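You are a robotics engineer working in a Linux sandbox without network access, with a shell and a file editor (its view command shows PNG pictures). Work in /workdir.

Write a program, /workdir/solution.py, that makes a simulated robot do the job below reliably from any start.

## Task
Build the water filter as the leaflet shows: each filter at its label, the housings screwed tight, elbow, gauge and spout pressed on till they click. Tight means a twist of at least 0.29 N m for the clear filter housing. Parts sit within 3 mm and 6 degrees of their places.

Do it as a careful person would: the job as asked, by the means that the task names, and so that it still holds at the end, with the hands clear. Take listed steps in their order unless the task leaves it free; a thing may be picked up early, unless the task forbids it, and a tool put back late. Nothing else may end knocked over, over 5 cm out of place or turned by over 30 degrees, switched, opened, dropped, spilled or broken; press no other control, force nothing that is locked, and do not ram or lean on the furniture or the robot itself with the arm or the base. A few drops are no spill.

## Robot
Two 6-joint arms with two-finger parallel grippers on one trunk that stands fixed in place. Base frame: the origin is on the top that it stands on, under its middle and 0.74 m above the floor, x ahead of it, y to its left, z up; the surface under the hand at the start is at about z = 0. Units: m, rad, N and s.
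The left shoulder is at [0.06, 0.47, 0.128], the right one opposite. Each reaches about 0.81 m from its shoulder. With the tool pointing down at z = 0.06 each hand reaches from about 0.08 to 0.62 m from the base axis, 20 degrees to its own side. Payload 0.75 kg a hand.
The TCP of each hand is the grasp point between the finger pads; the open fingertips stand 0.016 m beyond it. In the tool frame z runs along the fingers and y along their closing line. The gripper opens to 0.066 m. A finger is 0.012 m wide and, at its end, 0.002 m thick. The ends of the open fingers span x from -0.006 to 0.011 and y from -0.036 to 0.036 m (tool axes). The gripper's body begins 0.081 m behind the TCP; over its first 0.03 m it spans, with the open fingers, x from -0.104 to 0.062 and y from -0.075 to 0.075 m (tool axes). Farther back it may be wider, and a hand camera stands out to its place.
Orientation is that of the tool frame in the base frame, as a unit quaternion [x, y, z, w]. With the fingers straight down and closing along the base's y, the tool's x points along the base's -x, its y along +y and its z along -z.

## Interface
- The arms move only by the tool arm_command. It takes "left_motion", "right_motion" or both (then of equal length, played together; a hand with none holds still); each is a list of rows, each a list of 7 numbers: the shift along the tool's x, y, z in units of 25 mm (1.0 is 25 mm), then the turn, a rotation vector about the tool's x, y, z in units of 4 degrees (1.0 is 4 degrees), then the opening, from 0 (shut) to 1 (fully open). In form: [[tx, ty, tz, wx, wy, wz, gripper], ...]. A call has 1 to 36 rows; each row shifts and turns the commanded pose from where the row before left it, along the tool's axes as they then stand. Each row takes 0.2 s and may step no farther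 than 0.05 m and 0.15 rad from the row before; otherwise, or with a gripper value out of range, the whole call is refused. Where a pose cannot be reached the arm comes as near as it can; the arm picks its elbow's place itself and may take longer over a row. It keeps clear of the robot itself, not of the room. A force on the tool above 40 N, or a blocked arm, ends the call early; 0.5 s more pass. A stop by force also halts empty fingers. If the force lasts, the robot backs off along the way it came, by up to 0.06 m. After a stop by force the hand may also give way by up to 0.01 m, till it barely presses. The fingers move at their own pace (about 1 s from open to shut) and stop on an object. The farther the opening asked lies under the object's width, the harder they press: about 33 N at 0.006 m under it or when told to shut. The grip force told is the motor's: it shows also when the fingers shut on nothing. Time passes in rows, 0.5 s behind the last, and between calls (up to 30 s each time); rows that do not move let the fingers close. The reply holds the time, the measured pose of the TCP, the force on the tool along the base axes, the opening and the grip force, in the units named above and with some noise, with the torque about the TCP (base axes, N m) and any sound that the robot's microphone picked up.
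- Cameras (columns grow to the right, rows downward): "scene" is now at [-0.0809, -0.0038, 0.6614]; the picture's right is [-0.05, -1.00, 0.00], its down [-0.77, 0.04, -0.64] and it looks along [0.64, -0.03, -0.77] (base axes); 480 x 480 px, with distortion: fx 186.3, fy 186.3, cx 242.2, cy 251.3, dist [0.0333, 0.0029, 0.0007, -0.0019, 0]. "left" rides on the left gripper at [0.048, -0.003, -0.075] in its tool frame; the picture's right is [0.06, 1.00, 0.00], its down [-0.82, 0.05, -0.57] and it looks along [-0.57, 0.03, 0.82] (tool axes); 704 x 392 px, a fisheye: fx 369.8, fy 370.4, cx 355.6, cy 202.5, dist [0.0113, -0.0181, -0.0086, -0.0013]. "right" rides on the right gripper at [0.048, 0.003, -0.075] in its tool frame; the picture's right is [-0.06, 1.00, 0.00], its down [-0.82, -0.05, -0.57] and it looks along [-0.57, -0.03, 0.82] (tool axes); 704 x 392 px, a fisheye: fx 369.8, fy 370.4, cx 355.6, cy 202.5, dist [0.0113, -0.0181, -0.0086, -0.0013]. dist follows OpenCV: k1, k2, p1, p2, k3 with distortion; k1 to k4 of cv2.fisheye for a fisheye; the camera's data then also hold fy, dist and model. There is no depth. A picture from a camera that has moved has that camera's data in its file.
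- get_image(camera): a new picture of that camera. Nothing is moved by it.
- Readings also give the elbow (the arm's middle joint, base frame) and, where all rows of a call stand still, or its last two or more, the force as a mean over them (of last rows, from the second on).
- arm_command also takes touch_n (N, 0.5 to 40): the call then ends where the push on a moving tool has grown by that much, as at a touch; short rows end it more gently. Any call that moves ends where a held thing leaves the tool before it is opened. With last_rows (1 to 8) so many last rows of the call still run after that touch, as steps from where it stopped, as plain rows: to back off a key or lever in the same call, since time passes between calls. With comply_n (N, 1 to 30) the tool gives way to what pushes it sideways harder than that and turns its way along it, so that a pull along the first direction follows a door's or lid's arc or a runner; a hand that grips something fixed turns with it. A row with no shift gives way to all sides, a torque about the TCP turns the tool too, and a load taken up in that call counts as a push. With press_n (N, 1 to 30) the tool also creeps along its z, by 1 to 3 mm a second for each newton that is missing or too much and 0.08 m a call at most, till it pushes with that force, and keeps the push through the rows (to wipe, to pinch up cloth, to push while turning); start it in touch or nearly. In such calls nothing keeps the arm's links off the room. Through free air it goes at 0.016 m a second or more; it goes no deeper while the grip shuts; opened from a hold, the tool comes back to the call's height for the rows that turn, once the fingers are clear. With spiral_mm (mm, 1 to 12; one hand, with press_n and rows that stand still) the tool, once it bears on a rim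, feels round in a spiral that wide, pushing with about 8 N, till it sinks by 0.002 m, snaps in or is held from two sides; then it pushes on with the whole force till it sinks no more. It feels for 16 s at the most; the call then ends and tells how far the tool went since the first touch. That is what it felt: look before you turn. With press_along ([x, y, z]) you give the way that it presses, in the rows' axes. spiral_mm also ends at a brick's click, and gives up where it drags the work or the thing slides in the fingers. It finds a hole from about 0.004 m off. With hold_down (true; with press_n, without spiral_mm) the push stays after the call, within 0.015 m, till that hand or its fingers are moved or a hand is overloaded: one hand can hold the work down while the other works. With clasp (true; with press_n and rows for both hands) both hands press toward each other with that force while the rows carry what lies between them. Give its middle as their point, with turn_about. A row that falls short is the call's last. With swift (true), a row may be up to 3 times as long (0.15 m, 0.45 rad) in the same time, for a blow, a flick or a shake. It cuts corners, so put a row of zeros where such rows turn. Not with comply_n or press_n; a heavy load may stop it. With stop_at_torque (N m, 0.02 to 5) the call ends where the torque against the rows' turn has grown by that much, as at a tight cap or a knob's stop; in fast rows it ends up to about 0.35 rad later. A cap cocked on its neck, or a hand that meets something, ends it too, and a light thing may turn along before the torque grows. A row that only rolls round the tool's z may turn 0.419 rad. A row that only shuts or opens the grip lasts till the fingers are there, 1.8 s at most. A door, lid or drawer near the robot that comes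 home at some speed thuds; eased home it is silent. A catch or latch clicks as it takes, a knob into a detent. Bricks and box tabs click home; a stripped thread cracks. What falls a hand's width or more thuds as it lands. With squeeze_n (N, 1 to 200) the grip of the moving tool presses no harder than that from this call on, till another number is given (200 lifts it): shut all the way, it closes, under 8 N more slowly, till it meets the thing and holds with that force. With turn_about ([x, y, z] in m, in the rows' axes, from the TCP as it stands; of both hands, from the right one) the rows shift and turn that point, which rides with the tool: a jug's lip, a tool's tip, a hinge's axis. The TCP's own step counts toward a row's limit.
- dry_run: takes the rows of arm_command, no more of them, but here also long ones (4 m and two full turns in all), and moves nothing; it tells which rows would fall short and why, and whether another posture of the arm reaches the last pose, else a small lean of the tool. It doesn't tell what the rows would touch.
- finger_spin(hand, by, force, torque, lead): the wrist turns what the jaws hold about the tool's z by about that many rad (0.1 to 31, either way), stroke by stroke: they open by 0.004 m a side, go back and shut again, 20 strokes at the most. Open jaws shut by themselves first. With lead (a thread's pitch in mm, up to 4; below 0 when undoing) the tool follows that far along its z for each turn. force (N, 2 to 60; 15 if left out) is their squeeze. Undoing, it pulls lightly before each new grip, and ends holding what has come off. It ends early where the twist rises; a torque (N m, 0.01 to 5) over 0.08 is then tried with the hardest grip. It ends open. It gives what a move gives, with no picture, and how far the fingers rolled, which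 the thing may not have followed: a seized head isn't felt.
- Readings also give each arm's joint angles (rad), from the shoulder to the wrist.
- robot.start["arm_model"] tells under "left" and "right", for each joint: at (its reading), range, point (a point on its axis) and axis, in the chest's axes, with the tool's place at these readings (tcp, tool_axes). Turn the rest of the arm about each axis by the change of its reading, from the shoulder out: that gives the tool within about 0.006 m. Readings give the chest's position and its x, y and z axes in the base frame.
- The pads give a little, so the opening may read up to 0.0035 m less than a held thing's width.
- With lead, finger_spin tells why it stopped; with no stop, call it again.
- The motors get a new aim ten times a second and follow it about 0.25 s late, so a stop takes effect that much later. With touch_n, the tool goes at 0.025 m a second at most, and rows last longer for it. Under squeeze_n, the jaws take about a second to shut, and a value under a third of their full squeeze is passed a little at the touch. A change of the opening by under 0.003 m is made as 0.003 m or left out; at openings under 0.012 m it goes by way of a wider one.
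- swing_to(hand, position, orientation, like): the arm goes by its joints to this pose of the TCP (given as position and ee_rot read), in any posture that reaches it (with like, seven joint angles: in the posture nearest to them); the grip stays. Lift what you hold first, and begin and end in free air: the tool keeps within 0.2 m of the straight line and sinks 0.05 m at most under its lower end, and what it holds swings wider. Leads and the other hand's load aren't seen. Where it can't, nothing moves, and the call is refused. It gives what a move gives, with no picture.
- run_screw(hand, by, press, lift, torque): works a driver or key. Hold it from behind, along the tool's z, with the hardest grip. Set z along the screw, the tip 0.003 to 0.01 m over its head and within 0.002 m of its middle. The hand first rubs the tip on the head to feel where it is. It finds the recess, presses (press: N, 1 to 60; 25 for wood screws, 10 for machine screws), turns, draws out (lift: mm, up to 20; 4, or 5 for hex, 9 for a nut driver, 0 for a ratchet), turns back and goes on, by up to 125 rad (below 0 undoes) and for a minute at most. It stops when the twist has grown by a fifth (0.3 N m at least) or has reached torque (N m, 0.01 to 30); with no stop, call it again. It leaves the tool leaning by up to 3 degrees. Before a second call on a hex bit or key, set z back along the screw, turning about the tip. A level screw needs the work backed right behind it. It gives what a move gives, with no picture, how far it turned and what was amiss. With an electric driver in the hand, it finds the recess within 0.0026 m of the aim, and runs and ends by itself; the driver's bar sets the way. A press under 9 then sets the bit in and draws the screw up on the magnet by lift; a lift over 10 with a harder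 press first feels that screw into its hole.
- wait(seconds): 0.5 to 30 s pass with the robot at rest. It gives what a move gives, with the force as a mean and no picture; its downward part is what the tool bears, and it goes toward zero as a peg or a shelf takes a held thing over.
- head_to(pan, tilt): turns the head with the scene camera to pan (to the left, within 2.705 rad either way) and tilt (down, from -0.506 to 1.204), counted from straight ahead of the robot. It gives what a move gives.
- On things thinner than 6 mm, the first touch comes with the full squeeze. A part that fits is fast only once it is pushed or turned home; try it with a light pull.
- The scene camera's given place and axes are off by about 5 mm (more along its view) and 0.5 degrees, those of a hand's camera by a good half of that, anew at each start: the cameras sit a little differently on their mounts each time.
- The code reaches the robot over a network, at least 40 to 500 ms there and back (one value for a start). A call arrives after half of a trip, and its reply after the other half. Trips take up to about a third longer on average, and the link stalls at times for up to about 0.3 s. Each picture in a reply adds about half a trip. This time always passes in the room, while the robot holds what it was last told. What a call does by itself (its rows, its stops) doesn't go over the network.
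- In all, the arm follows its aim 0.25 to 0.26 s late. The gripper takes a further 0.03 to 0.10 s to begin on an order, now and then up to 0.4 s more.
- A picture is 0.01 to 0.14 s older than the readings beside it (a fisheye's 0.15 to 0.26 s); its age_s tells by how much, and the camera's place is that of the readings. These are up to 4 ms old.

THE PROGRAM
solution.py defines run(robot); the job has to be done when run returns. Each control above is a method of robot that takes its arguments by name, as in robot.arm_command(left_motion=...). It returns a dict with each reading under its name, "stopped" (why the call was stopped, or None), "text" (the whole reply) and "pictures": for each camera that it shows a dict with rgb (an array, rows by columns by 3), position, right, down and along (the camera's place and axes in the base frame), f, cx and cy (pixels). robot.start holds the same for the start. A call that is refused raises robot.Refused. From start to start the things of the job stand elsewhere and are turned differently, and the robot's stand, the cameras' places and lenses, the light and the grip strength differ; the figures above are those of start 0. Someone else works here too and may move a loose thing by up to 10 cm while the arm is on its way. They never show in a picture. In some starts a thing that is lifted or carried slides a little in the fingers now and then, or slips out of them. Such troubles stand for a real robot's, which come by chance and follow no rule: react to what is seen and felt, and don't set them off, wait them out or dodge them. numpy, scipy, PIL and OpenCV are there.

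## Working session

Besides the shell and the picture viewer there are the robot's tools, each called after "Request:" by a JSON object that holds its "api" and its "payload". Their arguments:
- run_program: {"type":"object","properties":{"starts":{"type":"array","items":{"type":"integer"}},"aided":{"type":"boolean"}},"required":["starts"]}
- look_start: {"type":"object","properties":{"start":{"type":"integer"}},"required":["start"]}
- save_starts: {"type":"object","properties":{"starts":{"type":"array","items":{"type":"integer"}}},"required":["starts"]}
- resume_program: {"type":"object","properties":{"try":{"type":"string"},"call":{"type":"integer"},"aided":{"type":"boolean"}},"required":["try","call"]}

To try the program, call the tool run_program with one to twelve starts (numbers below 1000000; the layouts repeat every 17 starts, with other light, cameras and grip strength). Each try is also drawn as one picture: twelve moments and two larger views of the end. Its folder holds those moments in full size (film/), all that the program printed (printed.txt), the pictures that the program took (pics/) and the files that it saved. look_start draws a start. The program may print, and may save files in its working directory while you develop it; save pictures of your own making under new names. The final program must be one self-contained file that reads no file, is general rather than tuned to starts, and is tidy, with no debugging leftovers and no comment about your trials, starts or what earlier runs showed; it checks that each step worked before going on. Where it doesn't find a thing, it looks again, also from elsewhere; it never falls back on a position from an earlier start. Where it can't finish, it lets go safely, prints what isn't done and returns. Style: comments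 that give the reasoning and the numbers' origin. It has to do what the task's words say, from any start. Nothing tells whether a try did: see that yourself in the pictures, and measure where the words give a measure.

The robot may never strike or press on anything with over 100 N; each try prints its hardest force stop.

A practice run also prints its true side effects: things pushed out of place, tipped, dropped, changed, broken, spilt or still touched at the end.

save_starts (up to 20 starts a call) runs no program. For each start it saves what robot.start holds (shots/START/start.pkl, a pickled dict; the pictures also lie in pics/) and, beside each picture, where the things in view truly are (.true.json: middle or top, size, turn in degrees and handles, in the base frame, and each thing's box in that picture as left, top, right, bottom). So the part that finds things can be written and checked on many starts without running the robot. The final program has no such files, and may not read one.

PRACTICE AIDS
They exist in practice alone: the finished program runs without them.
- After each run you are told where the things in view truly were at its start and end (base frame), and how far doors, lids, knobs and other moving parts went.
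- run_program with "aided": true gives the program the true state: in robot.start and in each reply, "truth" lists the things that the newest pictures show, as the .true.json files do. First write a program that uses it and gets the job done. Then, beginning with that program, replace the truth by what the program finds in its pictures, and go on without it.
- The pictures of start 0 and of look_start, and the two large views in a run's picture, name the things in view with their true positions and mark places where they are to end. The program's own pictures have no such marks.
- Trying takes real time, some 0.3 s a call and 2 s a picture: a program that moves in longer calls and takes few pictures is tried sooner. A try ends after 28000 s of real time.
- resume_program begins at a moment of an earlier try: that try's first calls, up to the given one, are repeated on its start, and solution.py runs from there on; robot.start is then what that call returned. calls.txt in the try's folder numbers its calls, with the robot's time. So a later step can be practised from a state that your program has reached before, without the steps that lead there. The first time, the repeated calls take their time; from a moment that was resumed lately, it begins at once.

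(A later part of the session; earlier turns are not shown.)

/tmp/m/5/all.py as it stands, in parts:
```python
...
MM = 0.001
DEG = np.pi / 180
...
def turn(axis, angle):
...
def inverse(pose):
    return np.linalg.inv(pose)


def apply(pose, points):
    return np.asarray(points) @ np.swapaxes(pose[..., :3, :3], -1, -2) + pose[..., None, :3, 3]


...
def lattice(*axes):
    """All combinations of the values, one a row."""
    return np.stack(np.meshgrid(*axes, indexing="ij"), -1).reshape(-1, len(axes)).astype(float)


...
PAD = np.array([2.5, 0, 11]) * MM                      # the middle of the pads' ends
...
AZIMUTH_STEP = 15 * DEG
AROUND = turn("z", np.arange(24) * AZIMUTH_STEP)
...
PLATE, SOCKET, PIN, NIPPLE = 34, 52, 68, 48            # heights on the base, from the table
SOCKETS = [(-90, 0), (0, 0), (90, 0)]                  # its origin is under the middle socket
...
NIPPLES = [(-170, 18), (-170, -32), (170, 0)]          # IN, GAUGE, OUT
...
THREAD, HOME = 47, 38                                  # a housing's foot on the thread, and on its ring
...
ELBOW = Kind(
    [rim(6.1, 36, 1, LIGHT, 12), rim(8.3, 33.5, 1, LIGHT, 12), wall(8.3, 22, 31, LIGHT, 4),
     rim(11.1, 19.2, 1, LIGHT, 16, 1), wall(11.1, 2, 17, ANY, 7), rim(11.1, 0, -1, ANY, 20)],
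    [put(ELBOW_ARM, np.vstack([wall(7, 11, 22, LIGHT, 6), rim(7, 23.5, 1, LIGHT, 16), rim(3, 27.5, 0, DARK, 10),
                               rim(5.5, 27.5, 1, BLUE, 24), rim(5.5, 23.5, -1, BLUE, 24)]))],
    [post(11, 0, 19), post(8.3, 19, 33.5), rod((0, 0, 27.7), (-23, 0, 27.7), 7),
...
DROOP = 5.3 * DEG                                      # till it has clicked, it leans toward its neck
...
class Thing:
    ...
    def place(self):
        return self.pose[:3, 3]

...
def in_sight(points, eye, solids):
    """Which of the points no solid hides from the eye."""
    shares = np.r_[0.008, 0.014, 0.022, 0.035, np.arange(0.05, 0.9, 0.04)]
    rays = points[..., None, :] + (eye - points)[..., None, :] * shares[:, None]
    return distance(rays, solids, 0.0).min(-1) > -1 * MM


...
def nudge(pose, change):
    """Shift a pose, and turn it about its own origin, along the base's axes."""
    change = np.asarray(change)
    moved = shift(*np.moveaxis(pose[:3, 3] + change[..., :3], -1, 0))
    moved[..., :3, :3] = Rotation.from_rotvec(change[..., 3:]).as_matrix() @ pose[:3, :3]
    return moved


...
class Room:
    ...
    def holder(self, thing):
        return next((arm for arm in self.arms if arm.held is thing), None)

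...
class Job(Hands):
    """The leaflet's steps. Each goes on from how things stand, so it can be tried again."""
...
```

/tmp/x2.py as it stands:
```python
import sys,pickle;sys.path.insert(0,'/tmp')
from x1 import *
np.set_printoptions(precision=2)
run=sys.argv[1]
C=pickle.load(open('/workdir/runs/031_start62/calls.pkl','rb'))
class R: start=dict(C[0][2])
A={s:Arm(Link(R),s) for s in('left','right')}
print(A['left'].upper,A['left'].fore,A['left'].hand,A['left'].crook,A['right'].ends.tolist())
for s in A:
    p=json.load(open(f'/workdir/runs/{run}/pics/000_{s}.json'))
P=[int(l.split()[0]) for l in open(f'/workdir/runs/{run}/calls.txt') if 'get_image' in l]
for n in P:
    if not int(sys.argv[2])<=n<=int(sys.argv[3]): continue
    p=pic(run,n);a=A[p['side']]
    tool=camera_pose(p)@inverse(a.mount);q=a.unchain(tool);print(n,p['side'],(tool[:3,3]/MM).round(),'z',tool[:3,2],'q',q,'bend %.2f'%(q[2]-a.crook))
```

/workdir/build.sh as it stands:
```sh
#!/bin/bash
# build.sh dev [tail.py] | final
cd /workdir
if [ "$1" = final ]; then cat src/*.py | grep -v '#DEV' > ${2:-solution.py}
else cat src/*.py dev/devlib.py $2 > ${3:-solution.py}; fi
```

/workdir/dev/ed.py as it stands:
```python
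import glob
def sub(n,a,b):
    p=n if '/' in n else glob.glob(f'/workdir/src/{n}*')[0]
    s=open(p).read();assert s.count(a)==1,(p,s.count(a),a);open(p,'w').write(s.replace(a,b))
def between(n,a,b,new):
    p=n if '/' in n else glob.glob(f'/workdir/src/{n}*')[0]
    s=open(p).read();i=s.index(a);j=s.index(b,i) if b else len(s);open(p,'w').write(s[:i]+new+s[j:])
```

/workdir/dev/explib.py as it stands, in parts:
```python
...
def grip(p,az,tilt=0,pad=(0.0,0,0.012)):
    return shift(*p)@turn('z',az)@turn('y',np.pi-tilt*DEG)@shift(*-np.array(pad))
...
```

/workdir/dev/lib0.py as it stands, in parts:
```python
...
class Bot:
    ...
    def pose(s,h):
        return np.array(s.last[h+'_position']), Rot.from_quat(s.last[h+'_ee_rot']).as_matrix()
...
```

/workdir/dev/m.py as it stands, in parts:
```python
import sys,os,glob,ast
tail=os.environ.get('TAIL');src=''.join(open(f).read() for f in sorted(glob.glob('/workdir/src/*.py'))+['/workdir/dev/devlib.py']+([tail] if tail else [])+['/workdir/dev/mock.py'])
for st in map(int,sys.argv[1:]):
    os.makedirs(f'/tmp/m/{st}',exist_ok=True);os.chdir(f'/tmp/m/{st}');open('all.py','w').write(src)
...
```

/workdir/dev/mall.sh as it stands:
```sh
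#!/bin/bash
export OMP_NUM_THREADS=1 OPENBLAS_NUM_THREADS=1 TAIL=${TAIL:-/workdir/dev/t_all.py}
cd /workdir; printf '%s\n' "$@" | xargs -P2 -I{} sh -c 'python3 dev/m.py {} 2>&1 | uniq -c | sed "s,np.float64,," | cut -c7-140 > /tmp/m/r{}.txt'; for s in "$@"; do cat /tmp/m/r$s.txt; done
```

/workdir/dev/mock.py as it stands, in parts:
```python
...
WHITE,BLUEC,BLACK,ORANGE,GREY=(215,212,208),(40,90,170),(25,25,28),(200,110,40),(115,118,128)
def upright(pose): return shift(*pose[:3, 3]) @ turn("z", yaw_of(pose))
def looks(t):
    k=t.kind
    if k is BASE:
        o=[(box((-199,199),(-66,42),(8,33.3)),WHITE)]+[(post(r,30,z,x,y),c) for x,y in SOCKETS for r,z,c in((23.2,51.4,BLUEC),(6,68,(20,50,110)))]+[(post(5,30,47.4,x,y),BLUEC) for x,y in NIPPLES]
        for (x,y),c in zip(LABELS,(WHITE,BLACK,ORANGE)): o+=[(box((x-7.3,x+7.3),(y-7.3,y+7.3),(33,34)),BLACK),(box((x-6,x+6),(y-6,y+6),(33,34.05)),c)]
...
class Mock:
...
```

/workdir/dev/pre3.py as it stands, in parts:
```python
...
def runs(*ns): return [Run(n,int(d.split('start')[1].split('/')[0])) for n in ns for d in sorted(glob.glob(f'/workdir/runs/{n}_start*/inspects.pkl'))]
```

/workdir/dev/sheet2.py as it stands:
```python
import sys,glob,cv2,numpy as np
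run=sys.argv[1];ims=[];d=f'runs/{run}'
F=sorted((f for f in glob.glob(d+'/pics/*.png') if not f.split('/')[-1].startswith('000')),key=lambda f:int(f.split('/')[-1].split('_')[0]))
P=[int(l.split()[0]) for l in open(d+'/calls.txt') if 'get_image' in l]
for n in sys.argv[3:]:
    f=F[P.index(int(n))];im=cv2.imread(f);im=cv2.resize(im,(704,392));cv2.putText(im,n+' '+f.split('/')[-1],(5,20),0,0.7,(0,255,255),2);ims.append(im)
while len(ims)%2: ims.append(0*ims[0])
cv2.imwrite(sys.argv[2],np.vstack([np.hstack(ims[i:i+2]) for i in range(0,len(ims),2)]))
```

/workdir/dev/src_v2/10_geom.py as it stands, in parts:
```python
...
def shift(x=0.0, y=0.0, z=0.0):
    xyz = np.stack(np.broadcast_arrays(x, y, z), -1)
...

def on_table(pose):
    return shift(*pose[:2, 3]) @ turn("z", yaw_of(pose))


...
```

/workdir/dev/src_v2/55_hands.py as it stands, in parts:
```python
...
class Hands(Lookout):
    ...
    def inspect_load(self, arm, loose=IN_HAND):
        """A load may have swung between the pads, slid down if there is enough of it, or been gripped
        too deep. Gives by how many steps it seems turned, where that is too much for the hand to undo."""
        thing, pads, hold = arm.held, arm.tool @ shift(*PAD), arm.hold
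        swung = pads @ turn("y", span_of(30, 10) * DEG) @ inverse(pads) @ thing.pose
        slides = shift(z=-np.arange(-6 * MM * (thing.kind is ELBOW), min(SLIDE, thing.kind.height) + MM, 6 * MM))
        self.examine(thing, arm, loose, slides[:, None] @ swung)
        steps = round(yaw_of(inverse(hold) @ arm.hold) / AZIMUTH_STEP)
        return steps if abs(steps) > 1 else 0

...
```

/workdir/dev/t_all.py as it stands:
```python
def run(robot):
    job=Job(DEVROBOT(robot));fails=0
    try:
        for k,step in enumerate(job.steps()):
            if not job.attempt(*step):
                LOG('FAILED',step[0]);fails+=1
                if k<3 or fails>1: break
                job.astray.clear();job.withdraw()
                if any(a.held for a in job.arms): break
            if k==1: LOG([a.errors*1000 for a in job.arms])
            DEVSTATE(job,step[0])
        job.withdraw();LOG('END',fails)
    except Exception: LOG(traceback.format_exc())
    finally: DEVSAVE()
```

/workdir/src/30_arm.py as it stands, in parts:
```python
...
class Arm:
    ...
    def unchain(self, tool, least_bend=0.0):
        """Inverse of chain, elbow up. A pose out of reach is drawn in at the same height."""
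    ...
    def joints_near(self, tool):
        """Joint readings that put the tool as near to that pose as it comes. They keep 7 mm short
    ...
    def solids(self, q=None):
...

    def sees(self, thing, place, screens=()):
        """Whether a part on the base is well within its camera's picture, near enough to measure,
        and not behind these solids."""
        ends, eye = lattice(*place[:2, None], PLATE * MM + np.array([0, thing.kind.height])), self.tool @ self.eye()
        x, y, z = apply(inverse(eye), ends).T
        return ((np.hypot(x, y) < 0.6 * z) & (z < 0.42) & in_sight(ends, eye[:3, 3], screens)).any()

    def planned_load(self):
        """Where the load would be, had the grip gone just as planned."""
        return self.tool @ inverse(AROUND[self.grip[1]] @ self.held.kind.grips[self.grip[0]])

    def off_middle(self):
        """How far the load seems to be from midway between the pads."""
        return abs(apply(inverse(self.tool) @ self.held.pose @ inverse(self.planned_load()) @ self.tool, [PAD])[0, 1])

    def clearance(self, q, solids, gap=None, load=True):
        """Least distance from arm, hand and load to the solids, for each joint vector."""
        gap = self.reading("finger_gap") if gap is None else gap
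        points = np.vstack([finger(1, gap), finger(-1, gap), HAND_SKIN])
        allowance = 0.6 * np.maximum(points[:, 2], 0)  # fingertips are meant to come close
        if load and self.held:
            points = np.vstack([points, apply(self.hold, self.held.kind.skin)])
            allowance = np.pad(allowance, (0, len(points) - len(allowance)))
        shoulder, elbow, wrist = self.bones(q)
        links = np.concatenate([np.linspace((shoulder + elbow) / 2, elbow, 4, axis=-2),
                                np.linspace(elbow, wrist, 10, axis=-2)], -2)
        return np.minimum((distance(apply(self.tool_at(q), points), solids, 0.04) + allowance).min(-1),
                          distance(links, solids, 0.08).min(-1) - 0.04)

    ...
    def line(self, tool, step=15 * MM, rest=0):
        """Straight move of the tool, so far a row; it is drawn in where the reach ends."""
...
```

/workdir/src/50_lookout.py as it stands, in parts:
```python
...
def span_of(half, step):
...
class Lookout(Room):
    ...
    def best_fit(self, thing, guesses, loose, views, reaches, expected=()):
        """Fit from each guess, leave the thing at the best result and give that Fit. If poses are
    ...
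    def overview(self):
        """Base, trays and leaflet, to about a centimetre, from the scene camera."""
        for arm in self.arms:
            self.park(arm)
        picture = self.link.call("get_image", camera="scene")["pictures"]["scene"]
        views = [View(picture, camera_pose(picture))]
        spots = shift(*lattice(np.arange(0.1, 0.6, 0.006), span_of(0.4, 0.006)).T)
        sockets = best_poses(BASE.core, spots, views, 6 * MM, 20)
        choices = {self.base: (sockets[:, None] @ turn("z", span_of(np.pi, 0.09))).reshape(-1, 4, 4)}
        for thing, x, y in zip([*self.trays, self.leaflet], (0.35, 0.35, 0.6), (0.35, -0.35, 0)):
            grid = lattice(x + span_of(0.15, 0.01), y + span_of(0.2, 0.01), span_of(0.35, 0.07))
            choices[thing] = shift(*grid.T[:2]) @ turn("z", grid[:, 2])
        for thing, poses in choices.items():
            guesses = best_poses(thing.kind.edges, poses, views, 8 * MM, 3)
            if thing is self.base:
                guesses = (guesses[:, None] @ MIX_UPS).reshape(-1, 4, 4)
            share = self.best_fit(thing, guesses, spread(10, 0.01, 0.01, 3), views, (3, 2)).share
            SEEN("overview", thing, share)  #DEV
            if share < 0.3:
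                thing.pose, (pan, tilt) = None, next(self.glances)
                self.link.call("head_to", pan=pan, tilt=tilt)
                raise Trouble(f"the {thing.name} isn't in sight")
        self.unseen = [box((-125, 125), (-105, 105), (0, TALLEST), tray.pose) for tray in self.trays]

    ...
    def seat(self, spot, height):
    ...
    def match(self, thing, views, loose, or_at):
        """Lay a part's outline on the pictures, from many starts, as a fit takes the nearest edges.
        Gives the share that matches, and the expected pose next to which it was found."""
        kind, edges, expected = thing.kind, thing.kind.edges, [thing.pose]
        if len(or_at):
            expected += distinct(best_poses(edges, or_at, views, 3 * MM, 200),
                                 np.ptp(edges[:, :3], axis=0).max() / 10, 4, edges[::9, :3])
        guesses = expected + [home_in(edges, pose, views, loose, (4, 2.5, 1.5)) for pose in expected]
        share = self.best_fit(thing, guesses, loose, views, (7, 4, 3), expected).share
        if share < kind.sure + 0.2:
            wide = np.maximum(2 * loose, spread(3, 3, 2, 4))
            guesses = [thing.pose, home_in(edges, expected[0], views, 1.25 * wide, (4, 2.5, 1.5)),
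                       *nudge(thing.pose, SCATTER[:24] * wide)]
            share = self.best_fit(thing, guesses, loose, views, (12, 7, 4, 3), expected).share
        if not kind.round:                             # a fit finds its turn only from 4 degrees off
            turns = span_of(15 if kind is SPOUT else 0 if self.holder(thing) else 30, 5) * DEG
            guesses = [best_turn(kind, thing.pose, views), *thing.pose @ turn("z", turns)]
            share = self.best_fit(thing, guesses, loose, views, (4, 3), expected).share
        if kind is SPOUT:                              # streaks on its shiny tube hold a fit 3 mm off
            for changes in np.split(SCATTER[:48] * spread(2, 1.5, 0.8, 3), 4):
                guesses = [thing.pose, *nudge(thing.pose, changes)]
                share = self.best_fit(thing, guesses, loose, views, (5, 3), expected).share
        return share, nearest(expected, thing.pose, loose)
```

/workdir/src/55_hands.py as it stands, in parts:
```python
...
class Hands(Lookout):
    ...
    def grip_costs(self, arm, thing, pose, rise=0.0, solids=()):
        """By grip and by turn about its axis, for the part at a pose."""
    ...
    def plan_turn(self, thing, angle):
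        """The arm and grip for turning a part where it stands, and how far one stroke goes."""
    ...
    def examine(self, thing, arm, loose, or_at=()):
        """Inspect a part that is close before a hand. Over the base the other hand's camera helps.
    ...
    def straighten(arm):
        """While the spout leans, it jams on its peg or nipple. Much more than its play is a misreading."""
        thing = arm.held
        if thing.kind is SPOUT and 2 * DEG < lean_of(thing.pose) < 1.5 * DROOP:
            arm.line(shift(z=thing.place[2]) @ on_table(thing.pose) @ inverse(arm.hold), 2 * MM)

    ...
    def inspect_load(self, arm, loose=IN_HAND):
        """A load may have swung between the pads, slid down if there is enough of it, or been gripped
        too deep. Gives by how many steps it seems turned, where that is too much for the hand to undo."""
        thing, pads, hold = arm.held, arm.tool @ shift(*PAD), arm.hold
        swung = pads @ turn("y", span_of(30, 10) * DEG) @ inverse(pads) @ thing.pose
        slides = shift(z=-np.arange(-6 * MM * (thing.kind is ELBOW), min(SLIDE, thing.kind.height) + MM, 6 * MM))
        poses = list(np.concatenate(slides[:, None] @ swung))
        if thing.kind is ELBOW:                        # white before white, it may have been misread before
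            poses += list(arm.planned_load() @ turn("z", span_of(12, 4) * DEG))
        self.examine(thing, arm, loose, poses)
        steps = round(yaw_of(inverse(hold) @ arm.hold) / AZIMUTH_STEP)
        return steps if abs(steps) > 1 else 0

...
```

```bash
cd /workdir; export OMP_NUM_THREADS=1 OPENBLAS_NUM_THREADS=1; sleep 20; for nv in 1 3; do for S in /workdir/dev/src_v2 /workdir/src; do SRC=$S python3 dev/y3.py elbow 4 $nv 031 > /tmp/y3_$(basename $S).txt 2>&1 &  done; wait; tail -n 30 /tmp/y3_src_v2.txt /tmp/y3_src.txt; done
```

```text
==> /tmp/y3_src_v2.txt <==
031:62:554 1 grip 0 ref err [ 1.2 -0.4  1.1 -0.5]  0.59[ 1  3  0  5 -2  2]
031:63:580 1 grip 0 ref err [-0.2  0.1  0.1 -0.7]  0.57[  9  -1   6  -3 -20   1] 0.55[ 4 -1  3 -2 -7  0]
031:64:621 1 grip 4 ref err [ -0.8   1.2 -13.1  17.7]  0.51[-14   8   5   9  29  -7] 0.46[ -7   7 -21  11  12   5] lost
031:65:612 1 grip 1 ref err [ 0.8 -0.9 -0.2  0.2]  0.55[ 16   1   8   3 -27   0]
031:65:621 1 grip 1 ref err [-0.6 -1.   0.5 -0.3]  0.61[ 13   1   7   1 -27   1]
031:67:658 1 grip 4 ref err [-2.2 -1.1 -0.5  0.1]  0.56[-1  4 -4 -3  1 -4]
031:67:684 1 grip 0 ref err [0.9 0.5 0.7 8.4]  0.51[ 18  -1   4  -4 -29   4] lost 0.47[-5  0 -1  2 -6 -2]
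031:67:688 1 grip 0 ref err [-0.1 -0.8  0.4  2. ]  0.53[  3   1 -11   0  -2  -2]
56 bad 11 lost 2 median abs [1.3 0.4 0.5 0.8 1.8 0.9] 90% [11.   1.9  5.4  4.6 22.5  4.3]

==> /tmp/y3_src.txt <==
031:64:621 1 grip 4 ref err [ -0.8   1.2 -13.1  17.7]  0.68[  3  -2  11  -6  -7 -16] 0.68[  3  -2  11  -6  -7 -16] lost
031:65:612 1 grip 1 ref err [ 0.8 -0.9 -0.2  0.2]  0.55[ 16   1   8   3 -27   0]
031:65:621 1 grip 1 ref err [-0.6 -1.   0.5 -0.3]  0.61[ 13   1   7   1 -27   1]
031:67:658 1 grip 4 ref err [-2.2 -1.1 -0.5  0.1]  0.56[-1  4 -4 -3  1 -4]
031:67:684 1 grip 0 ref err [0.9 0.5 0.7 8.4]  0.46[ 19  -6   2  -8 -29   2]
031:67:688 1 grip 0 ref err [-0.1 -0.8  0.4  2. ]  0.53[  3   1 -11   0  -2  -2]
56 bad 7 lost 1 median abs [1.3 0.2 0.3 0.6 1.9 0.7] 90% [2.8 1.4 5.5 3.6 6.5 4.9]
==> /tmp/y3_src_v2.txt <==
031:62:554 2 grip 0 ref err [ 1.2 -0.4  1.1 -0.5]  0.64[-3  4 -1  6  6  3]
031:64:621 1 grip 4 ref err [ -0.8   1.2 -13.1  17.7]  0.51[-14   8   5   9  29  -7] 0.46[ -7   7 -21  11  12   5] lost
031:67:658 1 grip 4 ref err [-2.2 -1.1 -0.5  0.1]  0.56[-1  4 -4 -3  1 -4]
031:67:684 2 grip 0 ref err [0.9 0.5 0.7 8.4]  0.60[ 0 -4  1 -8 -2 -8]
56 bad 5 lost 1 median abs [0.1 0.1 0.1 0.5 0.3 0.6] 90% [1.4 3.3 1.  4.7 3.3 4.7]

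==> /tmp/y3_src.txt <==
031:64:621 1 grip 4 ref err [ -0.8   1.2 -13.1  17.7]  0.68[  3  -2  11  -6  -7 -16] 0.68[  3  -2  11  -6  -7 -16] lost
031:67:658 1 grip 4 ref err [-2.2 -1.1 -0.5  0.1]  0.56[-1  4 -4 -3  1 -4]
031:67:684 2 grip 0 ref err [0.9 0.5 0.7 8.4]  0.60[ 0 -4  1 -8 -2 -8]
56 bad 4 lost 1 median abs [0.1 0.1 0.1 0.4 0.2 0.4] 90% [0.8 1.5 0.8 2.5 2.6 4.7]
```

```bash
cd /workdir; export OMP_NUM_THREADS=1 OPENBLAS_NUM_THREADS=1; python3 - <<'E'
exec(open('dev/ed.py').read())
sub('55','''        poses = list(np.concatenate(slides[:, None] @ swung))
        if thing.kind is ELBOW:                        # white before white, it may have been misread before
            poses += list(arm.planned_load() @ turn("z", span_of(12, 4) * DEG))
        self.examine(thing, arm, loose, poses)
''','''        self.examine(thing, arm, loose, slides[:, None] @ swung)
''')
sub('50','''        share = self.best_fit(thing, guesses, loose, views, (7, 4, 3), expected).share
''','''        if kind is ELBOW and self.holder(thing):       # little of it shows, so the last look may have erred
            expected.append(self.holder(thing).planned_load())
            changes = lattice([0], [0], span_of(6, 3) * MM, [0], [0], span_of(12, 3) * DEG)
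            guesses += list(nudge(expected[-1], changes))
        share = self.best_fit(thing, guesses, loose, views, (7, 4, 3), expected).share
''')
E
for nv in 1 3; do python3 dev/y3.py elbow 4 $nv 031 > /tmp/y3_$nv.txt 2>&1 &  done; wait; tail -n 30 /tmp/y3_1.txt /tmp/y3_3.txt;  time python3 dev/y2.py 6 2>&1 | grep -E "hold|isn|----" | tr '\n' ' ' | sed 's/----/\n/g'
```

```text
==> /tmp/y3_1.txt <==
031:64:621 1 grip 4 ref err [ -0.8   1.2 -13.1  17.7]  0.65[  3  -2  11  -6  -7 -15] 0.65[  3  -2  11  -6  -7 -15] 0.65[  3  -2  11  -6  -7 -15]
68 bad 3 lost 0 median abs [0.9 0.1 0.2 0.3 1.5 0.3] 90% [2.4 0.6 0.6 1.3 4.8 4.8]

==> /tmp/y3_3.txt <==
031:64:621 1 grip 4 ref err [ -0.8   1.2 -13.1  17.7]  0.65[  3  -2  11  -6  -7 -15] 0.65[  3  -2  11  -6  -7 -15] 0.65[  3  -2  11  -6  -7 -15]
68 bad 3 lost 0 median abs [0.1 0.  0.1 0.2 0.2 0.1] 90% [1.  0.5 0.4 1.6 2.1 4.1]

   hold [ 1.  -0.2 28.3]   hold [ 1.  -0.3 28.3] 
   hold [ 1.  -0.2 28.4]   hold [ 1.  -0.3 28.3] 
   hold [ 1.  -0.2 28.3]   hold [ 1.  -0.3 28.3] 
   hold [ 1.  -0.1 28.3]   hold [ 1.  -0.2 28.3] 
   hold [ 1.  -0.2 28.4]   hold [ 1.  -0.3 28.3] 
   hold [ 1.  -0.2 28.3]   hold [ 1.  -0.3 28.3] real	0m10.736s
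user	0m9.935s
sys	0m0.719s
```

```bash
cd /workdir; export OMP_NUM_THREADS=1 OPENBLAS_NUM_THREADS=1; python3 - <<'E'
exec(open('dev/ed.py').read())
between('30','    def sees(self','    def clearance(','''    def sees(self, thing, place, screens=()):
        """Whether a part on the base is well within its camera's picture, near enough to measure,
        and not behind these solids."""
        ends = lattice(*place[:2, None], PLATE * MM + np.array([0, thing.kind.height]))
        eye = self.tool @ self.eye()
        x, y, z = apply(inverse(eye), ends).T
        return ((np.hypot(x, y) < 0.6 * z) & (z < 0.42) & in_sight(ends, eye[:3, 3], screens)).any()

    def planned_grip(self):
        """The tool's pose on its load, had the grip gone just as planned."""
        return AROUND[self.grip[1]] @ self.held.kind.grips[self.grip[0]]

    def off_middle(self):
        """How far the load seems to be from midway between the pads."""
        return abs(apply(inverse(self.tool) @ self.held.pose @ self.planned_grip(), [PAD])[0, 1])

''')
sub('50','''        if kind is ELBOW and self.holder(thing):       # little of it shows, so the last look may have erred
            expected.append(self.holder(thing).planned_load())
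''','''        if kind is ELBOW and arm:                      # little of it shows, so the last look may have erred
            expected.append(arm.tool @ inverse(arm.planned_grip()))
''')
sub('50','''        kind, edges, expected = thing.kind, thing.kind.edges, [thing.pose]
''','''        kind, edges, expected, arm = thing.kind, thing.kind.edges, [thing.pose], self.holder(thing)
''')
sub('50','0 if self.holder(thing) else 30','0 if arm else 30')
E
python3 dev/y2.py 3 2>&1 | grep -E "hold|isn|----|Error" | tr '\n' ' '; dev/mall.sh 16 6 8 11; grep -c "face" /tmp/m/{16,6,8,11}/out.txt; grep TROUBLE /tmp/m/{16,6,8,11}/out.txt; diff -r dev/src_v2 src
```

```text
----   hold [ 1.  -0.2 28.3]   hold [ 1.  -0.3 28.3] ----   hold [ 1.  -0.2 28.4]   hold [ 1.  -0.3 28.3] ----   hold [ 1.  -0.2 28.3]   hold [ 1.  -0.3 28.3] 1 16 OK sim 1108s cpu 57s calls 664 pics 163 real 84s ((0.0023), 'base')
1 6 OK sim 1097s cpu 57s calls 671 pics 158 real 84s ((0.0021), 'base')
1 filter 2: the filter doesn't sit on its pin
1 8 OK sim 1035s cpu 49s calls 630 pics 155 real 74s ((0.0023), 'other arm')
1 11 OK sim 1056s cpu 53s calls 629 pics 147 real 78s ((0.0022), 'base')
/tmp/m/16/out.txt:50
/tmp/m/6/out.txt:43
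/tmp/m/8/out.txt:41
/tmp/m/11/out.txt:41
/tmp/m/8/out.txt:[228 344s] TROUBLE the filter doesn't sit on its pin
diff -r dev/src_v2/30_arm.py src/30_arm.py
175,176c175,177
<     def sees(self, thing, place):
<         """Whether a part on the base is well within its camera's picture, and near enough to measure."""
---
>     def sees(self, thing, place, screens=()):
>         """Whether a part on the base is well within its camera's picture, near enough to measure,
>         and not behind these solids."""
178,179c179,189
<         x, y, z = apply(inverse(self.tool @ self.eye()), ends).T
<         return ((np.hypot(x, y) < 0.6 * z) & (z < 0.42)).any()
---
>         eye = self.tool @ self.eye()
>         x, y, z = apply(inverse(eye), ends).T
>         return ((np.hypot(x, y) < 0.6 * z) & (z < 0.42) & in_sight(ends, eye[:3, 3], screens)).any()
> 
>     def planned_grip(self):
>         """The tool's pose on its load, had the grip gone just as planned."""
>         return AROUND[self.grip[1]] @ self.held.kind.grips[self.grip[0]]
> 
>     def off_middle(self):
>         """How far the load seems to be from midway between the pads."""
>         return abs(apply(inverse(self.tool) @ self.held.pose @ self.planned_grip(), [PAD])[0, 1])
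diff -r dev/src_v2/50_lookout.py src/50_lookout.py
65a66,67
>             if thing.kind is ELBOW and self.holder(thing):     # turned, it looks as if it were off to one side
>                 merit -= 2 * max(self.holder(thing).off_middle() / MM - 2, 0) ** 2
380c382
<         kind, edges, expected = thing.kind, thing.kind.edges, [thing.pose]
---
>         kind, edges, expected, arm = thing.kind, thing.kind.edges, [thing.pose], self.holder(thing)
384a387,390
>         if kind is ELBOW and arm:                      # little of it shows, so the last look may have erred
>             expected.append(arm.tool @ inverse(arm.planned_grip()))
>             changes = lattice([0], [0], span_of(6, 3) * MM, [0], [0], span_of(12, 3) * DEG)
>             guesses += list(nudge(expected[-1], changes))
392c398
<             turns = span_of(15 if kind is SPOUT else 0 if self.holder(thing) else 30, 5) * DEG
---
>             turns = span_of(15 if kind is SPOUT else 0 if arm else 30, 5) * DEG
diff -r dev/src_v2/55_hands.py src/55_hands.py
159c159,160
<         if pose is not None and not other.sees(thing, pose[:3, 3]):
---
>         screens = [solid for housing in self.housings if housing is not thing for solid in housing.solids()]
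>         if pose is not None and not other.sees(thing, pose[:3, 3], screens):
```

```bash
cd /workdir; export OMP_NUM_THREADS=1 OPENBLAS_NUM_THREADS=1; grep -B4 TROUBLE /tmp/m/8/out.txt | cut -c1-140; python3 /tmp/x2.py 034_start118 800 870 | grep right; sed -n '830,870p' runs/034_start118/calls.txt | awk '{printf "%s:%s:%s ",$1,$2,substr($4,1,3)}'; python3 dev/sheet2.py 034_start118 /tmp/a.png 840 843 850 853 865 866; sed -n 150,270p src/30_arm.py
```

```text
[228 344s]     register 132 base 0.90 at [276.2 114.6   0.1] lean 0.3 yaw 34.2 ERR [0.  0.1 0.1] -0.0
[228 344s]    inspect 2 onbase filter 0.59 at [ 0.6  3.1 53.3] lean 2.4 ERR [-5.4  1.5  1.3] carbon
[228 344s]   check filter [0.6 3.1 1.3] lean 2.4
[228 344s] 
[228 344s] TROUBLE the filter doesn't sit on its pin
802 right [451. -58. 141.] z [-0.45  0.68 -0.58] q [ 0.52  0.8   0.9   0.95  1.55 -1.69] bend 0.70
808 right [451. -57. 118.] z [-0.49  0.66 -0.56] q [ 0.52  0.87  0.86  0.96  1.58 -1.75] bend 0.66
815 right [450. -57. 105.] z [-0.49  0.67 -0.56] q [ 0.52  0.87  0.9   0.96  1.55 -1.8 ] bend 0.70
822 right [476. -93. 135.] z [-0.49  0.67 -0.56] q [ 0.44  0.88  0.77  0.95  1.68 -1.76] bend 0.58
828 right [ 469. -100.  134.] z [-0.41  0.73 -0.54] q [ 0.43  0.74  1.05  1.    1.52 -1.92] bend 0.86
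840 right [452. -57. 100.] z [-0.61  0.56 -0.56] q [ 0.53  1.12  0.42  0.96  1.83 -1.71] bend 0.23
845 right [451. -57. 100.] z [-0.59  0.58 -0.56] q [ 0.53  1.04  0.58  0.95  1.76 -1.76] bend 0.39
850 right [450. -59. 103.] z [-0.62  0.55 -0.56] q [ 0.53  1.11  0.44  0.96  1.84 -1.77] bend 0.25
865 right [ 455. -105.  133.] z [-0.68  0.49 -0.55] q [ 0.47  1.11  0.36  0.98  2.03 -1.56] bend 0.16
830:1218.5:arm 831:1218.6:get 832:1221.3:arm 833:1222.3:arm 834:1223.8:arm 835:1224.6:arm 836:1225.4:arm 837:1226.6:arm 838:1228.0:arm 839:1229.7:arm 840:1229.8:get 841:1229.9:get 842:1234.4:arm 843:1234.5:get 844:1236.8:arm 845:1236.9:get 846:1237.1:get 847:1241.5:arm 848:1241.6:get 849:1244.0:arm 850:1244.1:get 851:1244.2:get 852:1248.7:arm 853:1248.8:get 854:1251.1:arm 855:1252.3:arm 856:1253.5:arm 857:1254.8:arm 858:1256.0:arm 859:1257.2:arm 860:1258.4:arm 861:1259.3:arm 862:1260.4:arm 863:1262.4:arm 864:1263.6:arm 865:1263.7:get 866:1263.9:get 867:1268.3:arm 868:1268.4:get 869:1273.5:arm 870:1277.3:arm         torque = np.cross(lever, self.reading("wrist_force")) + self.reading("moment")
        return torque @ unit(np.cross(lever, UP)) / max(norm(lever[:2]), 0.45)

    # ---- the room it takes

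    def bones(self, q):
        """Shoulder, elbow and wrist points."""
        elbow, wrist, _ = (self.root() @ pose for pose in self.chain(q + self.errors[:6]))
        return self.shoulder + 0 * elbow[..., :3, 3], elbow[..., :3, 3], wrist[..., :3, 3]

    def solids(self, q=None):
        q = self.q if q is None else q
        tool, (shoulder, elbow, wrist) = self.tool_at(q), np.array(self.bones(q)) / MM
        half = self.reading("finger_gap") / 2 / MM
        fingers = [box(x, side * (half + np.array(y)), z) for side in (1, -1) for x, y, z in
                   (((-10, 14), (0, 9), (-10, 14)), ((-25, 27), (3, 23), (-74, -10)))]
        return ([(tool @ pose, size) for pose, size in HAND + fingers]
                + [rod(shoulder, elbow, 50), rod(elbow, wrist, 40)])

    def burdened(self, q=None):
        """Its solids, and those of what it holds."""
        q = self.q if q is None else q
        load = self.held.kind.solids if self.held else []
        return self.solids(q) + [(self.tool_at(q) @ self.hold @ pose, size) for pose, size in load]

    def sees(self, thing, place, screens=()):
        """Whether a part on the base is well within its camera's picture, near enough to measure,
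        and not behind these solids."""
        ends = lattice(*place[:2, None], PLATE * MM + np.array([0, thing.kind.height]))
        eye = self.tool @ self.eye()
        x, y, z = apply(inverse(eye), ends).T
        return ((np.hypot(x, y) < 0.6 * z) & (z < 0.42) & in_sight(ends, eye[:3, 3], screens)).any()

    def planned_grip(self):
        """The tool's pose on its load, had the grip gone just as planned."""
        return AROUND[self.grip[1]] @ self.held.kind.grips[self.grip[0]]

    def off_middle(self):
        """How far the load seems to be from midway between the pads."""
        return abs(apply(inverse(self.tool) @ self.held.pose @ self.planned_grip(), [PAD])[0, 1])

    def clearance(self, q, solids, gap=None, load=True):
        """Least distance from arm, hand and load to the solids, for each joint vector."""
        gap = self.reading("finger_gap") if gap is None else gap
        points = np.vstack([finger(1, gap), finger(-1, gap), HAND_SKIN])
        allowance = 0.6 * np.maximum(points[:, 2], 0)  # fingertips are meant to come close
        if load and self.held:
            points = np.vstack([points, apply(self.hold, self.held.kind.skin)])
            allowance = np.pad(allowance, (0, len(points) - len(allowance)))
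        shoulder, elbow, wrist = self.bones(q)
        links = np.concatenate([np.linspace((shoulder + elbow) / 2, elbow, 4, axis=-2),
                                np.linspace(elbow, wrist, 10, axis=-2)], -2)
        return np.minimum((distance(apply(self.tool_at(q), points), solids, 0.04) + allowance).min(-1),
                          distance(links, solids, 0.08).min(-1) - 0.04)

    # ---- moves

    def sag(self, q):
        """Command less reading in the middle of the dead band: gravity bends the servos."""
        sag = np.zeros(np.shape(q))
        sag[..., 1] = -0.036 * norm(self.chain(q)[1][..., :2, 3] - self.shoulder[:2])
        sag[..., 2] = -0.007
        return sag

    def dead_band(self):
        """How far a joint's command must lead before friction lets it move (rad): a little
        under what small steps to and fro show, so as never to overshoot."""
        return np.array([0.002, -0.72 * self.sag(self.q)[1], 0.005, 0.0023, 0.0026, 0.0024])

    def give(self, q, point):
        """How far the command must lead for each newton that the arm pushes down at a point."""
        moved = self.tool_at(q + 1e-5 * np.eye(6)) @ inverse(self.tool_at(q))
        return (point[2] - apply(moved, [point])[:, 0, 2]) / 1e-5 / self.STIFFNESS

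    def bearing_down(self, q, point, force):
        """The command with which the arm at q pushes straight down, against its own friction."""
        return q + [0, 0.01, 0.002, 0, 0, 0] + force * self.give(q, point)

    def send(self, rows, **options):
        rows = [[*map(float, row), self.gap / OPEN] for row in rows]
        for first in range(0, len(rows), 36):
            stopped = self.link.call("arm_command", **{self.side + "_motion": rows[first:first + 36]},
                                     **options)["stopped"]
            if self.held:
                self.held.pose = self.tool @ self.hold
            if stopped:
                self.slack = np.zeros(6)
                if "spiral_mm" not in options or "left the tool" in stopped:
                    raise Trouble(f"the {self.side} arm {stopped}")

    def play(self, aims, rest=0, **options):
        """One row for each joint vector in aims, then rows at rest."""
        aims = np.vstack([self.q + self.slack, aims])
        if np.isnan(aims).any():
            raise Trouble(f"out of the {self.side} arm's reach")
        poses = self.chain(aims + self.sag(aims))[-1]
        rows = [row for step in inverse(poses[:-1]) @ poses[1:] for row in rows_for(step)]
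        self.send(rows + [np.zeros(6)] * rest, **options)
        self.slack = aims[-1] - self.q

    def follow(self, path, rest=0):
        """Run through joint vectors in free air, leading each joint by its dead band. What
        the joints fall short beyond that, the next move makes up."""
        band, slack, aims = self.dead_band(), self.slack, []
        steps = np.diff(np.vstack([self.q, path]), axis=0)
        for q, step in zip(path, steps):
            slack = np.clip(slack + band * step / 0.001, -band, band)
            aims.append(q + slack)
        self.play(aims, rest)
        self.slack = np.where(np.abs(steps[-1]) > 0.01, slack, np.clip(self.slack, -band, band))

    def line(self, tool, step=15 * MM, rest=0):
        """Straight move of the tool, so far a row; it is drawn in where the reach ends."""
        start = self.tool
        way = to_vector(inverse(start) @ tool)
        count = int(max(norm(way[:3]) / step, norm(way[3:]) / 0.1)) + 1
        poses = np.array([blend(start, tool, (k + 1) / count) for k in range(count)])
        self.follow(self.joints_near(poses), rest)

    def creep(self, tool, point=PAD, across=1 * MM, height=1.5 * MM, step=np.inf, firm=7):
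        """Correct until a point of the tool's frame is where that pose puts it, sinking by at
```

View /tmp/a.png

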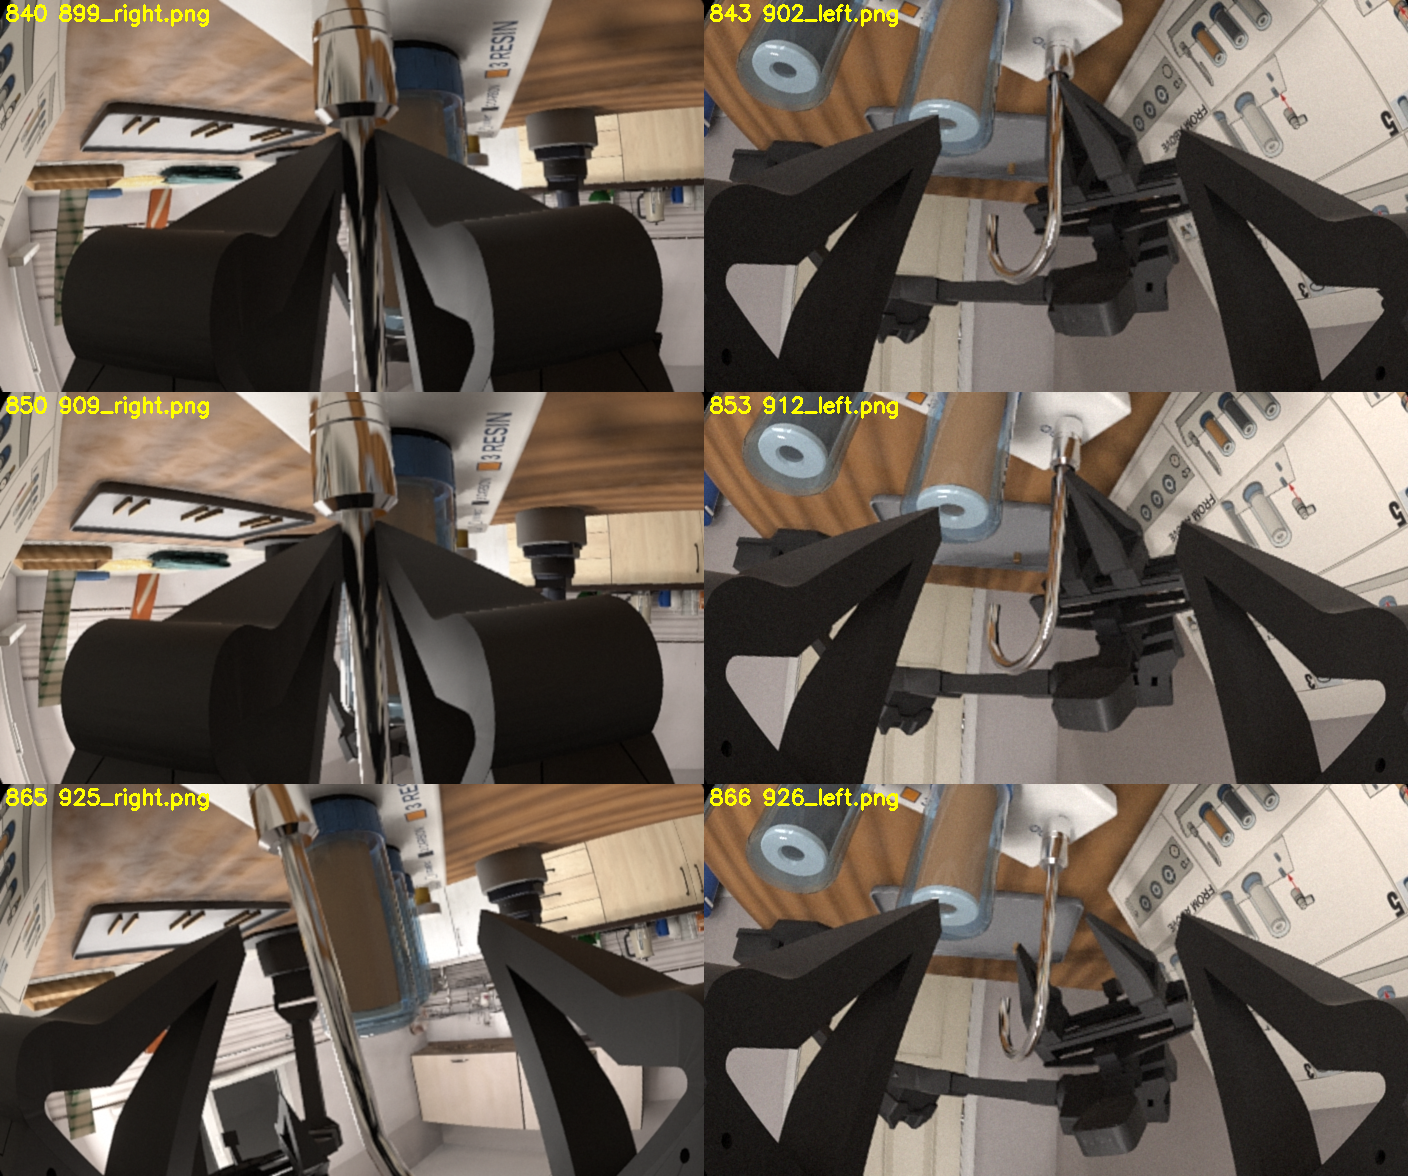

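```bash
cd /workdir; export OMP_NUM_THREADS=1 OPENBLAS_NUM_THREADS=1; grep -n "def on_table" -A4 src/10_geom.py; python3 - <<'E'
exec(open('dev/ed.py').read())
sub('55','''        for arm in self.arms:
            costs = self.grip_costs(arm, thing, thing.pose)[:, runs]
            q = arm.joints_near(thing.pose @ AROUND @ kind.grips[:, None])[:, runs]
''','''        # It is gripped as it stands, but turned upright, and the last step has to end on the very angle.
        stepped = upright(thing.pose) @ turn("z", angle - np.copysign(steps * AZIMUTH_STEP, angle))
        for arm in self.arms:
            costs = np.maximum(self.grip_costs(arm, thing, stepped)[:, runs],
                               self.grip_costs(arm, thing, thing.pose)[:, runs[:, :1]])
            q = arm.joints_near(stepped @ AROUND @ kind.grips[:, None])[:, runs]
''')
sub('55','arm.line(shift(z=thing.place[2]) @ on_table(thing.pose) @ inverse(arm.hold), 2 * MM)','arm.line(upright(thing.pose) @ inverse(arm.hold), 2 * MM)')
sub('10','def on_table(','''def upright(pose):
    return shift(z=pose[2, 3]) @ on_table(pose)


def on_table(''')
E
cat > dev/mc6.py <<'E'
import sys,os,glob,time
os.makedirs('/tmp/w',exist_ok=True);os.chdir('/tmp/w')
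exec(''.join(open(f).read() for f in sorted(glob.glob(sys.argv[1]+'/*.py'))+['/workdir/dev/devlib.py','/workdir/dev/mock.py']))
LOG=lambda *a:None
rng=np.random.default_rng(0)
for st in range(17):
    m=Mock(st);j=Job(m);T=list(m.T);o=''
    for t in j.things:
        u=next(u for u in T if u.kind is t.kind);T.remove(u);t.pose=u.pose
    j.unseen=[]
    for L,h in((j.rings,PLATE),(j.filters,SOCKET),(j.housings,HOME)):
        for t,s in zip(L,SOCKETS): t.pose=j.seat(s,h);j.mounted.add(t)
    for k,t in enumerate(j.fittings):
        for a in((-7,6,-20,21),(-6,),(-7,6,-20,21,-50,35))[k]:
            t.pose=j.seat(NIPPLES[k],PLATE)@turn('z',a*DEG)@turn('x',DROOP*(k==2))
            try:
                arm,g,s=j.plan_turn(t,-a*DEG);P=shift(z=t.place[2])@on_table(t.pose)@turn('z',s)@AROUND[g[1]]@t.kind.grips[g[0]];o+=' %s%.1f%s'%(arm.side[0],arm.unchain(P)[2]-arm.crook,' ' if abs(s+a*DEG)<.01 else '~')
            except Trouble: o+=' ---- '
        t.pose=j.seat(NIPPLES[k],PLATE);o+='|'
    print('%2d'%st,o,flush=True)
E
for S in /workdir/dev/src_v2 /workdir/src; do python3 dev/mc6.py $S > /tmp/mc_$(basename $S).txt 2>&1 &  done; wait; cat /tmp/mc_src_v2.txt; echo; cat /tmp/mc_src.txt
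```

```text
75:def on_table(pose):
76-    return shift(*pose[:2, 3]) @ turn("z", yaw_of(pose))
77-
78-
79-def wrap(angle):
 0  l0.8  l0.8  l0.8  l0.8 | l0.7 | r2.3  r2.3  r2.3  r2.4  r2.5  r2.4 |
 1  l1.7  l1.7  l1.7  l1.7 | l1.8 | r0.9  r1.2  r0.9  r1.6  r0.9  r1.6 |
 2  l1.3  l1.3  l1.3  r1.1 | l1.0 | l0.8  l0.4  l1.0  l0.9  r0.4~ l0.9 |
 3  l1.4  l1.4  l1.4  l1.4 | l1.6 | r1.2  r1.3  r1.2  r1.5  r1.3  r1.5 |
 4  l0.9  l0.9  l0.9  l0.9 | l1.2 | r2.2  r2.0  r2.3  r2.0  r2.2~ r2.0 |
 5  l1.8  l1.8  l1.8  l1.8 | l1.8 | r1.0  r1.2  r1.0  r1.2  r1.0  r1.1 |
 6  l0.9  l0.9  l0.9  l0.9 | l1.2 | r2.2  r2.2  r2.2  r2.2  r1.9  r2.2 |
 7  l0.8  r1.6  l0.8  r1.6 | r1.8 | l1.2  l1.0  l1.2  l0.7  l1.2~ l0.7 |
 8  r1.0  r1.0  r1.0  r1.0 | l1.2 | l1.2  l1.0  l1.5  l1.0  l1.7  l1.2 |
 9  r1.8  r1.8  r1.8  r1.8 | r1.8 | l1.8  l1.8  l1.8  l1.8  l1.8  l1.8 |
10  r1.1  r1.1  r1.1  r1.1 | r0.8 | l1.9  l1.9  l1.9  l2.1  l2.0~ l2.2 |
11  l1.9  l1.9  l1.9  l1.9 | l1.9 | r0.4  r0.8  r0.4  r1.0  r0.4  r1.3 |
12  r0.8  r0.8  r0.8  r0.8 | r0.5 | l2.0  r1.7  l2.0  r1.7  r1.2  l1.1 |
13  l1.5  l1.5  l1.5  l1.5 | l1.8 | r0.9  r1.1  r1.1  r1.4  r1.1  r1.6 |
14  l1.5  l1.5  l1.5  l1.5 | l1.8 | r0.7  r0.9  r0.7  r1.2  r0.7  r1.2 |
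15  l1.2  r1.2  l1.2  r1.2 | l0.9 | l1.1  l0.8  l1.1  l0.8  l1.2  l0.8 |
16  l1.8  l1.8  l1.8  l1.8 | r0.6 | r0.3  l0.3  r0.3  l0.9  r0.3  r1.0 |

 0  l0.8  l0.8  l0.8  l0.8 | l0.7 | r2.3  r2.3  r2.3  r2.2  r2.4  r2.4 |
 1  l1.7  l1.7  l1.7  l1.7 | l1.8 | r1.4  r1.4  r1.4  r1.6  r1.2  r1.6 |
 2  l1.3  l1.3  l1.3  l1.3 | l1.0 | l0.8  l0.4  l1.0  l0.7  l0.9~ l0.7 |
 3  l1.4  l1.4  l1.4  l1.4 | l1.6 | r1.3  r1.3  r1.3  r1.5  r1.3  r1.7 |
 4  l0.9  l0.9  l0.9  l0.9 | l1.2 | r2.2  r2.0  r2.0  r2.0  r1.8  r2.0 |
 5  l1.8  l1.8  l1.8  l1.8 | l1.8 | r1.2  r1.2  r1.2  r1.2  r1.2  l0.6 |
 6  l0.9  l0.9  l0.9  l0.9 | l1.2 | r2.2  r2.2  r2.2  r2.2  r1.9  r2.2 |
 7  r1.6  r1.6  r1.6  r1.6 | r2.0 | l1.0  l0.7  l1.2  l0.7  l1.2~ l0.7 |
 8  r1.0  r1.0  r1.0  r1.0 | l1.2 | l1.2  l1.0  l1.5  l1.0  l1.7  l1.0 |
 9  r1.8  r1.8  r1.8  r1.8 | r1.8 | l2.2  l1.8  l1.8  l1.8  l1.8  l1.8 |
10  r1.1  r1.1  r1.1  r1.1 | r0.8 | l1.9  l1.9  l1.9  l2.1  l2.0~ l2.2 |
11  l1.9  l1.9  l1.9  l1.9 | l1.9 | r1.0  r1.0  r1.0  r1.3  r1.0  r1.5 |
12  r0.8  r0.8  r0.8  r0.8 | l0.8 | r1.4  r1.6  r1.6  r1.7  r1.5~ r1.7 |
13  l1.5  l1.5  l1.5  l1.5 | l1.9 | r1.1  r1.1  r1.1  r1.4  r1.1  r1.6 |
14  l1.5  l1.5  l1.5  l1.5 | l1.9 | r1.2  r1.2  r1.2  r1.4  r1.2  r1.6 |
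15  l1.2  r1.2  l1.2  r1.2 | l0.9 | l1.1  l0.8  l1.1  l0.8  l1.2~ l0.8 |
16  l1.8  l1.8  l1.8  l1.8 | r0.6 | l0.8  l0.9  l1.1  l0.7  r0.9~ l0.7 |
```

```bash
cd /workdir; export OMP_NUM_THREADS=1 OPENBLAS_NUM_THREADS=1; dev/mall.sh 16 2; ./build.sh final; python3 dev/undef.py solution.py | grep UNDEF; grep -nE "LOG|SEEN|DEV" solution.py; awk 'length>118' solution.py; wc solution.py; cp solution.py dev/final_v3.py; rm -rf dev/src_v3; cp -r src dev/src_v3
```

```text
1 16 OK sim 1103s cpu 52s calls 664 pics 163 real 75s ((0.0023), 'base')
1 2 OK sim 1111s cpu 49s calls 660 pics 168 real 72s ((0.0034), 'base')
  2072  13813 108878 solution.py
```

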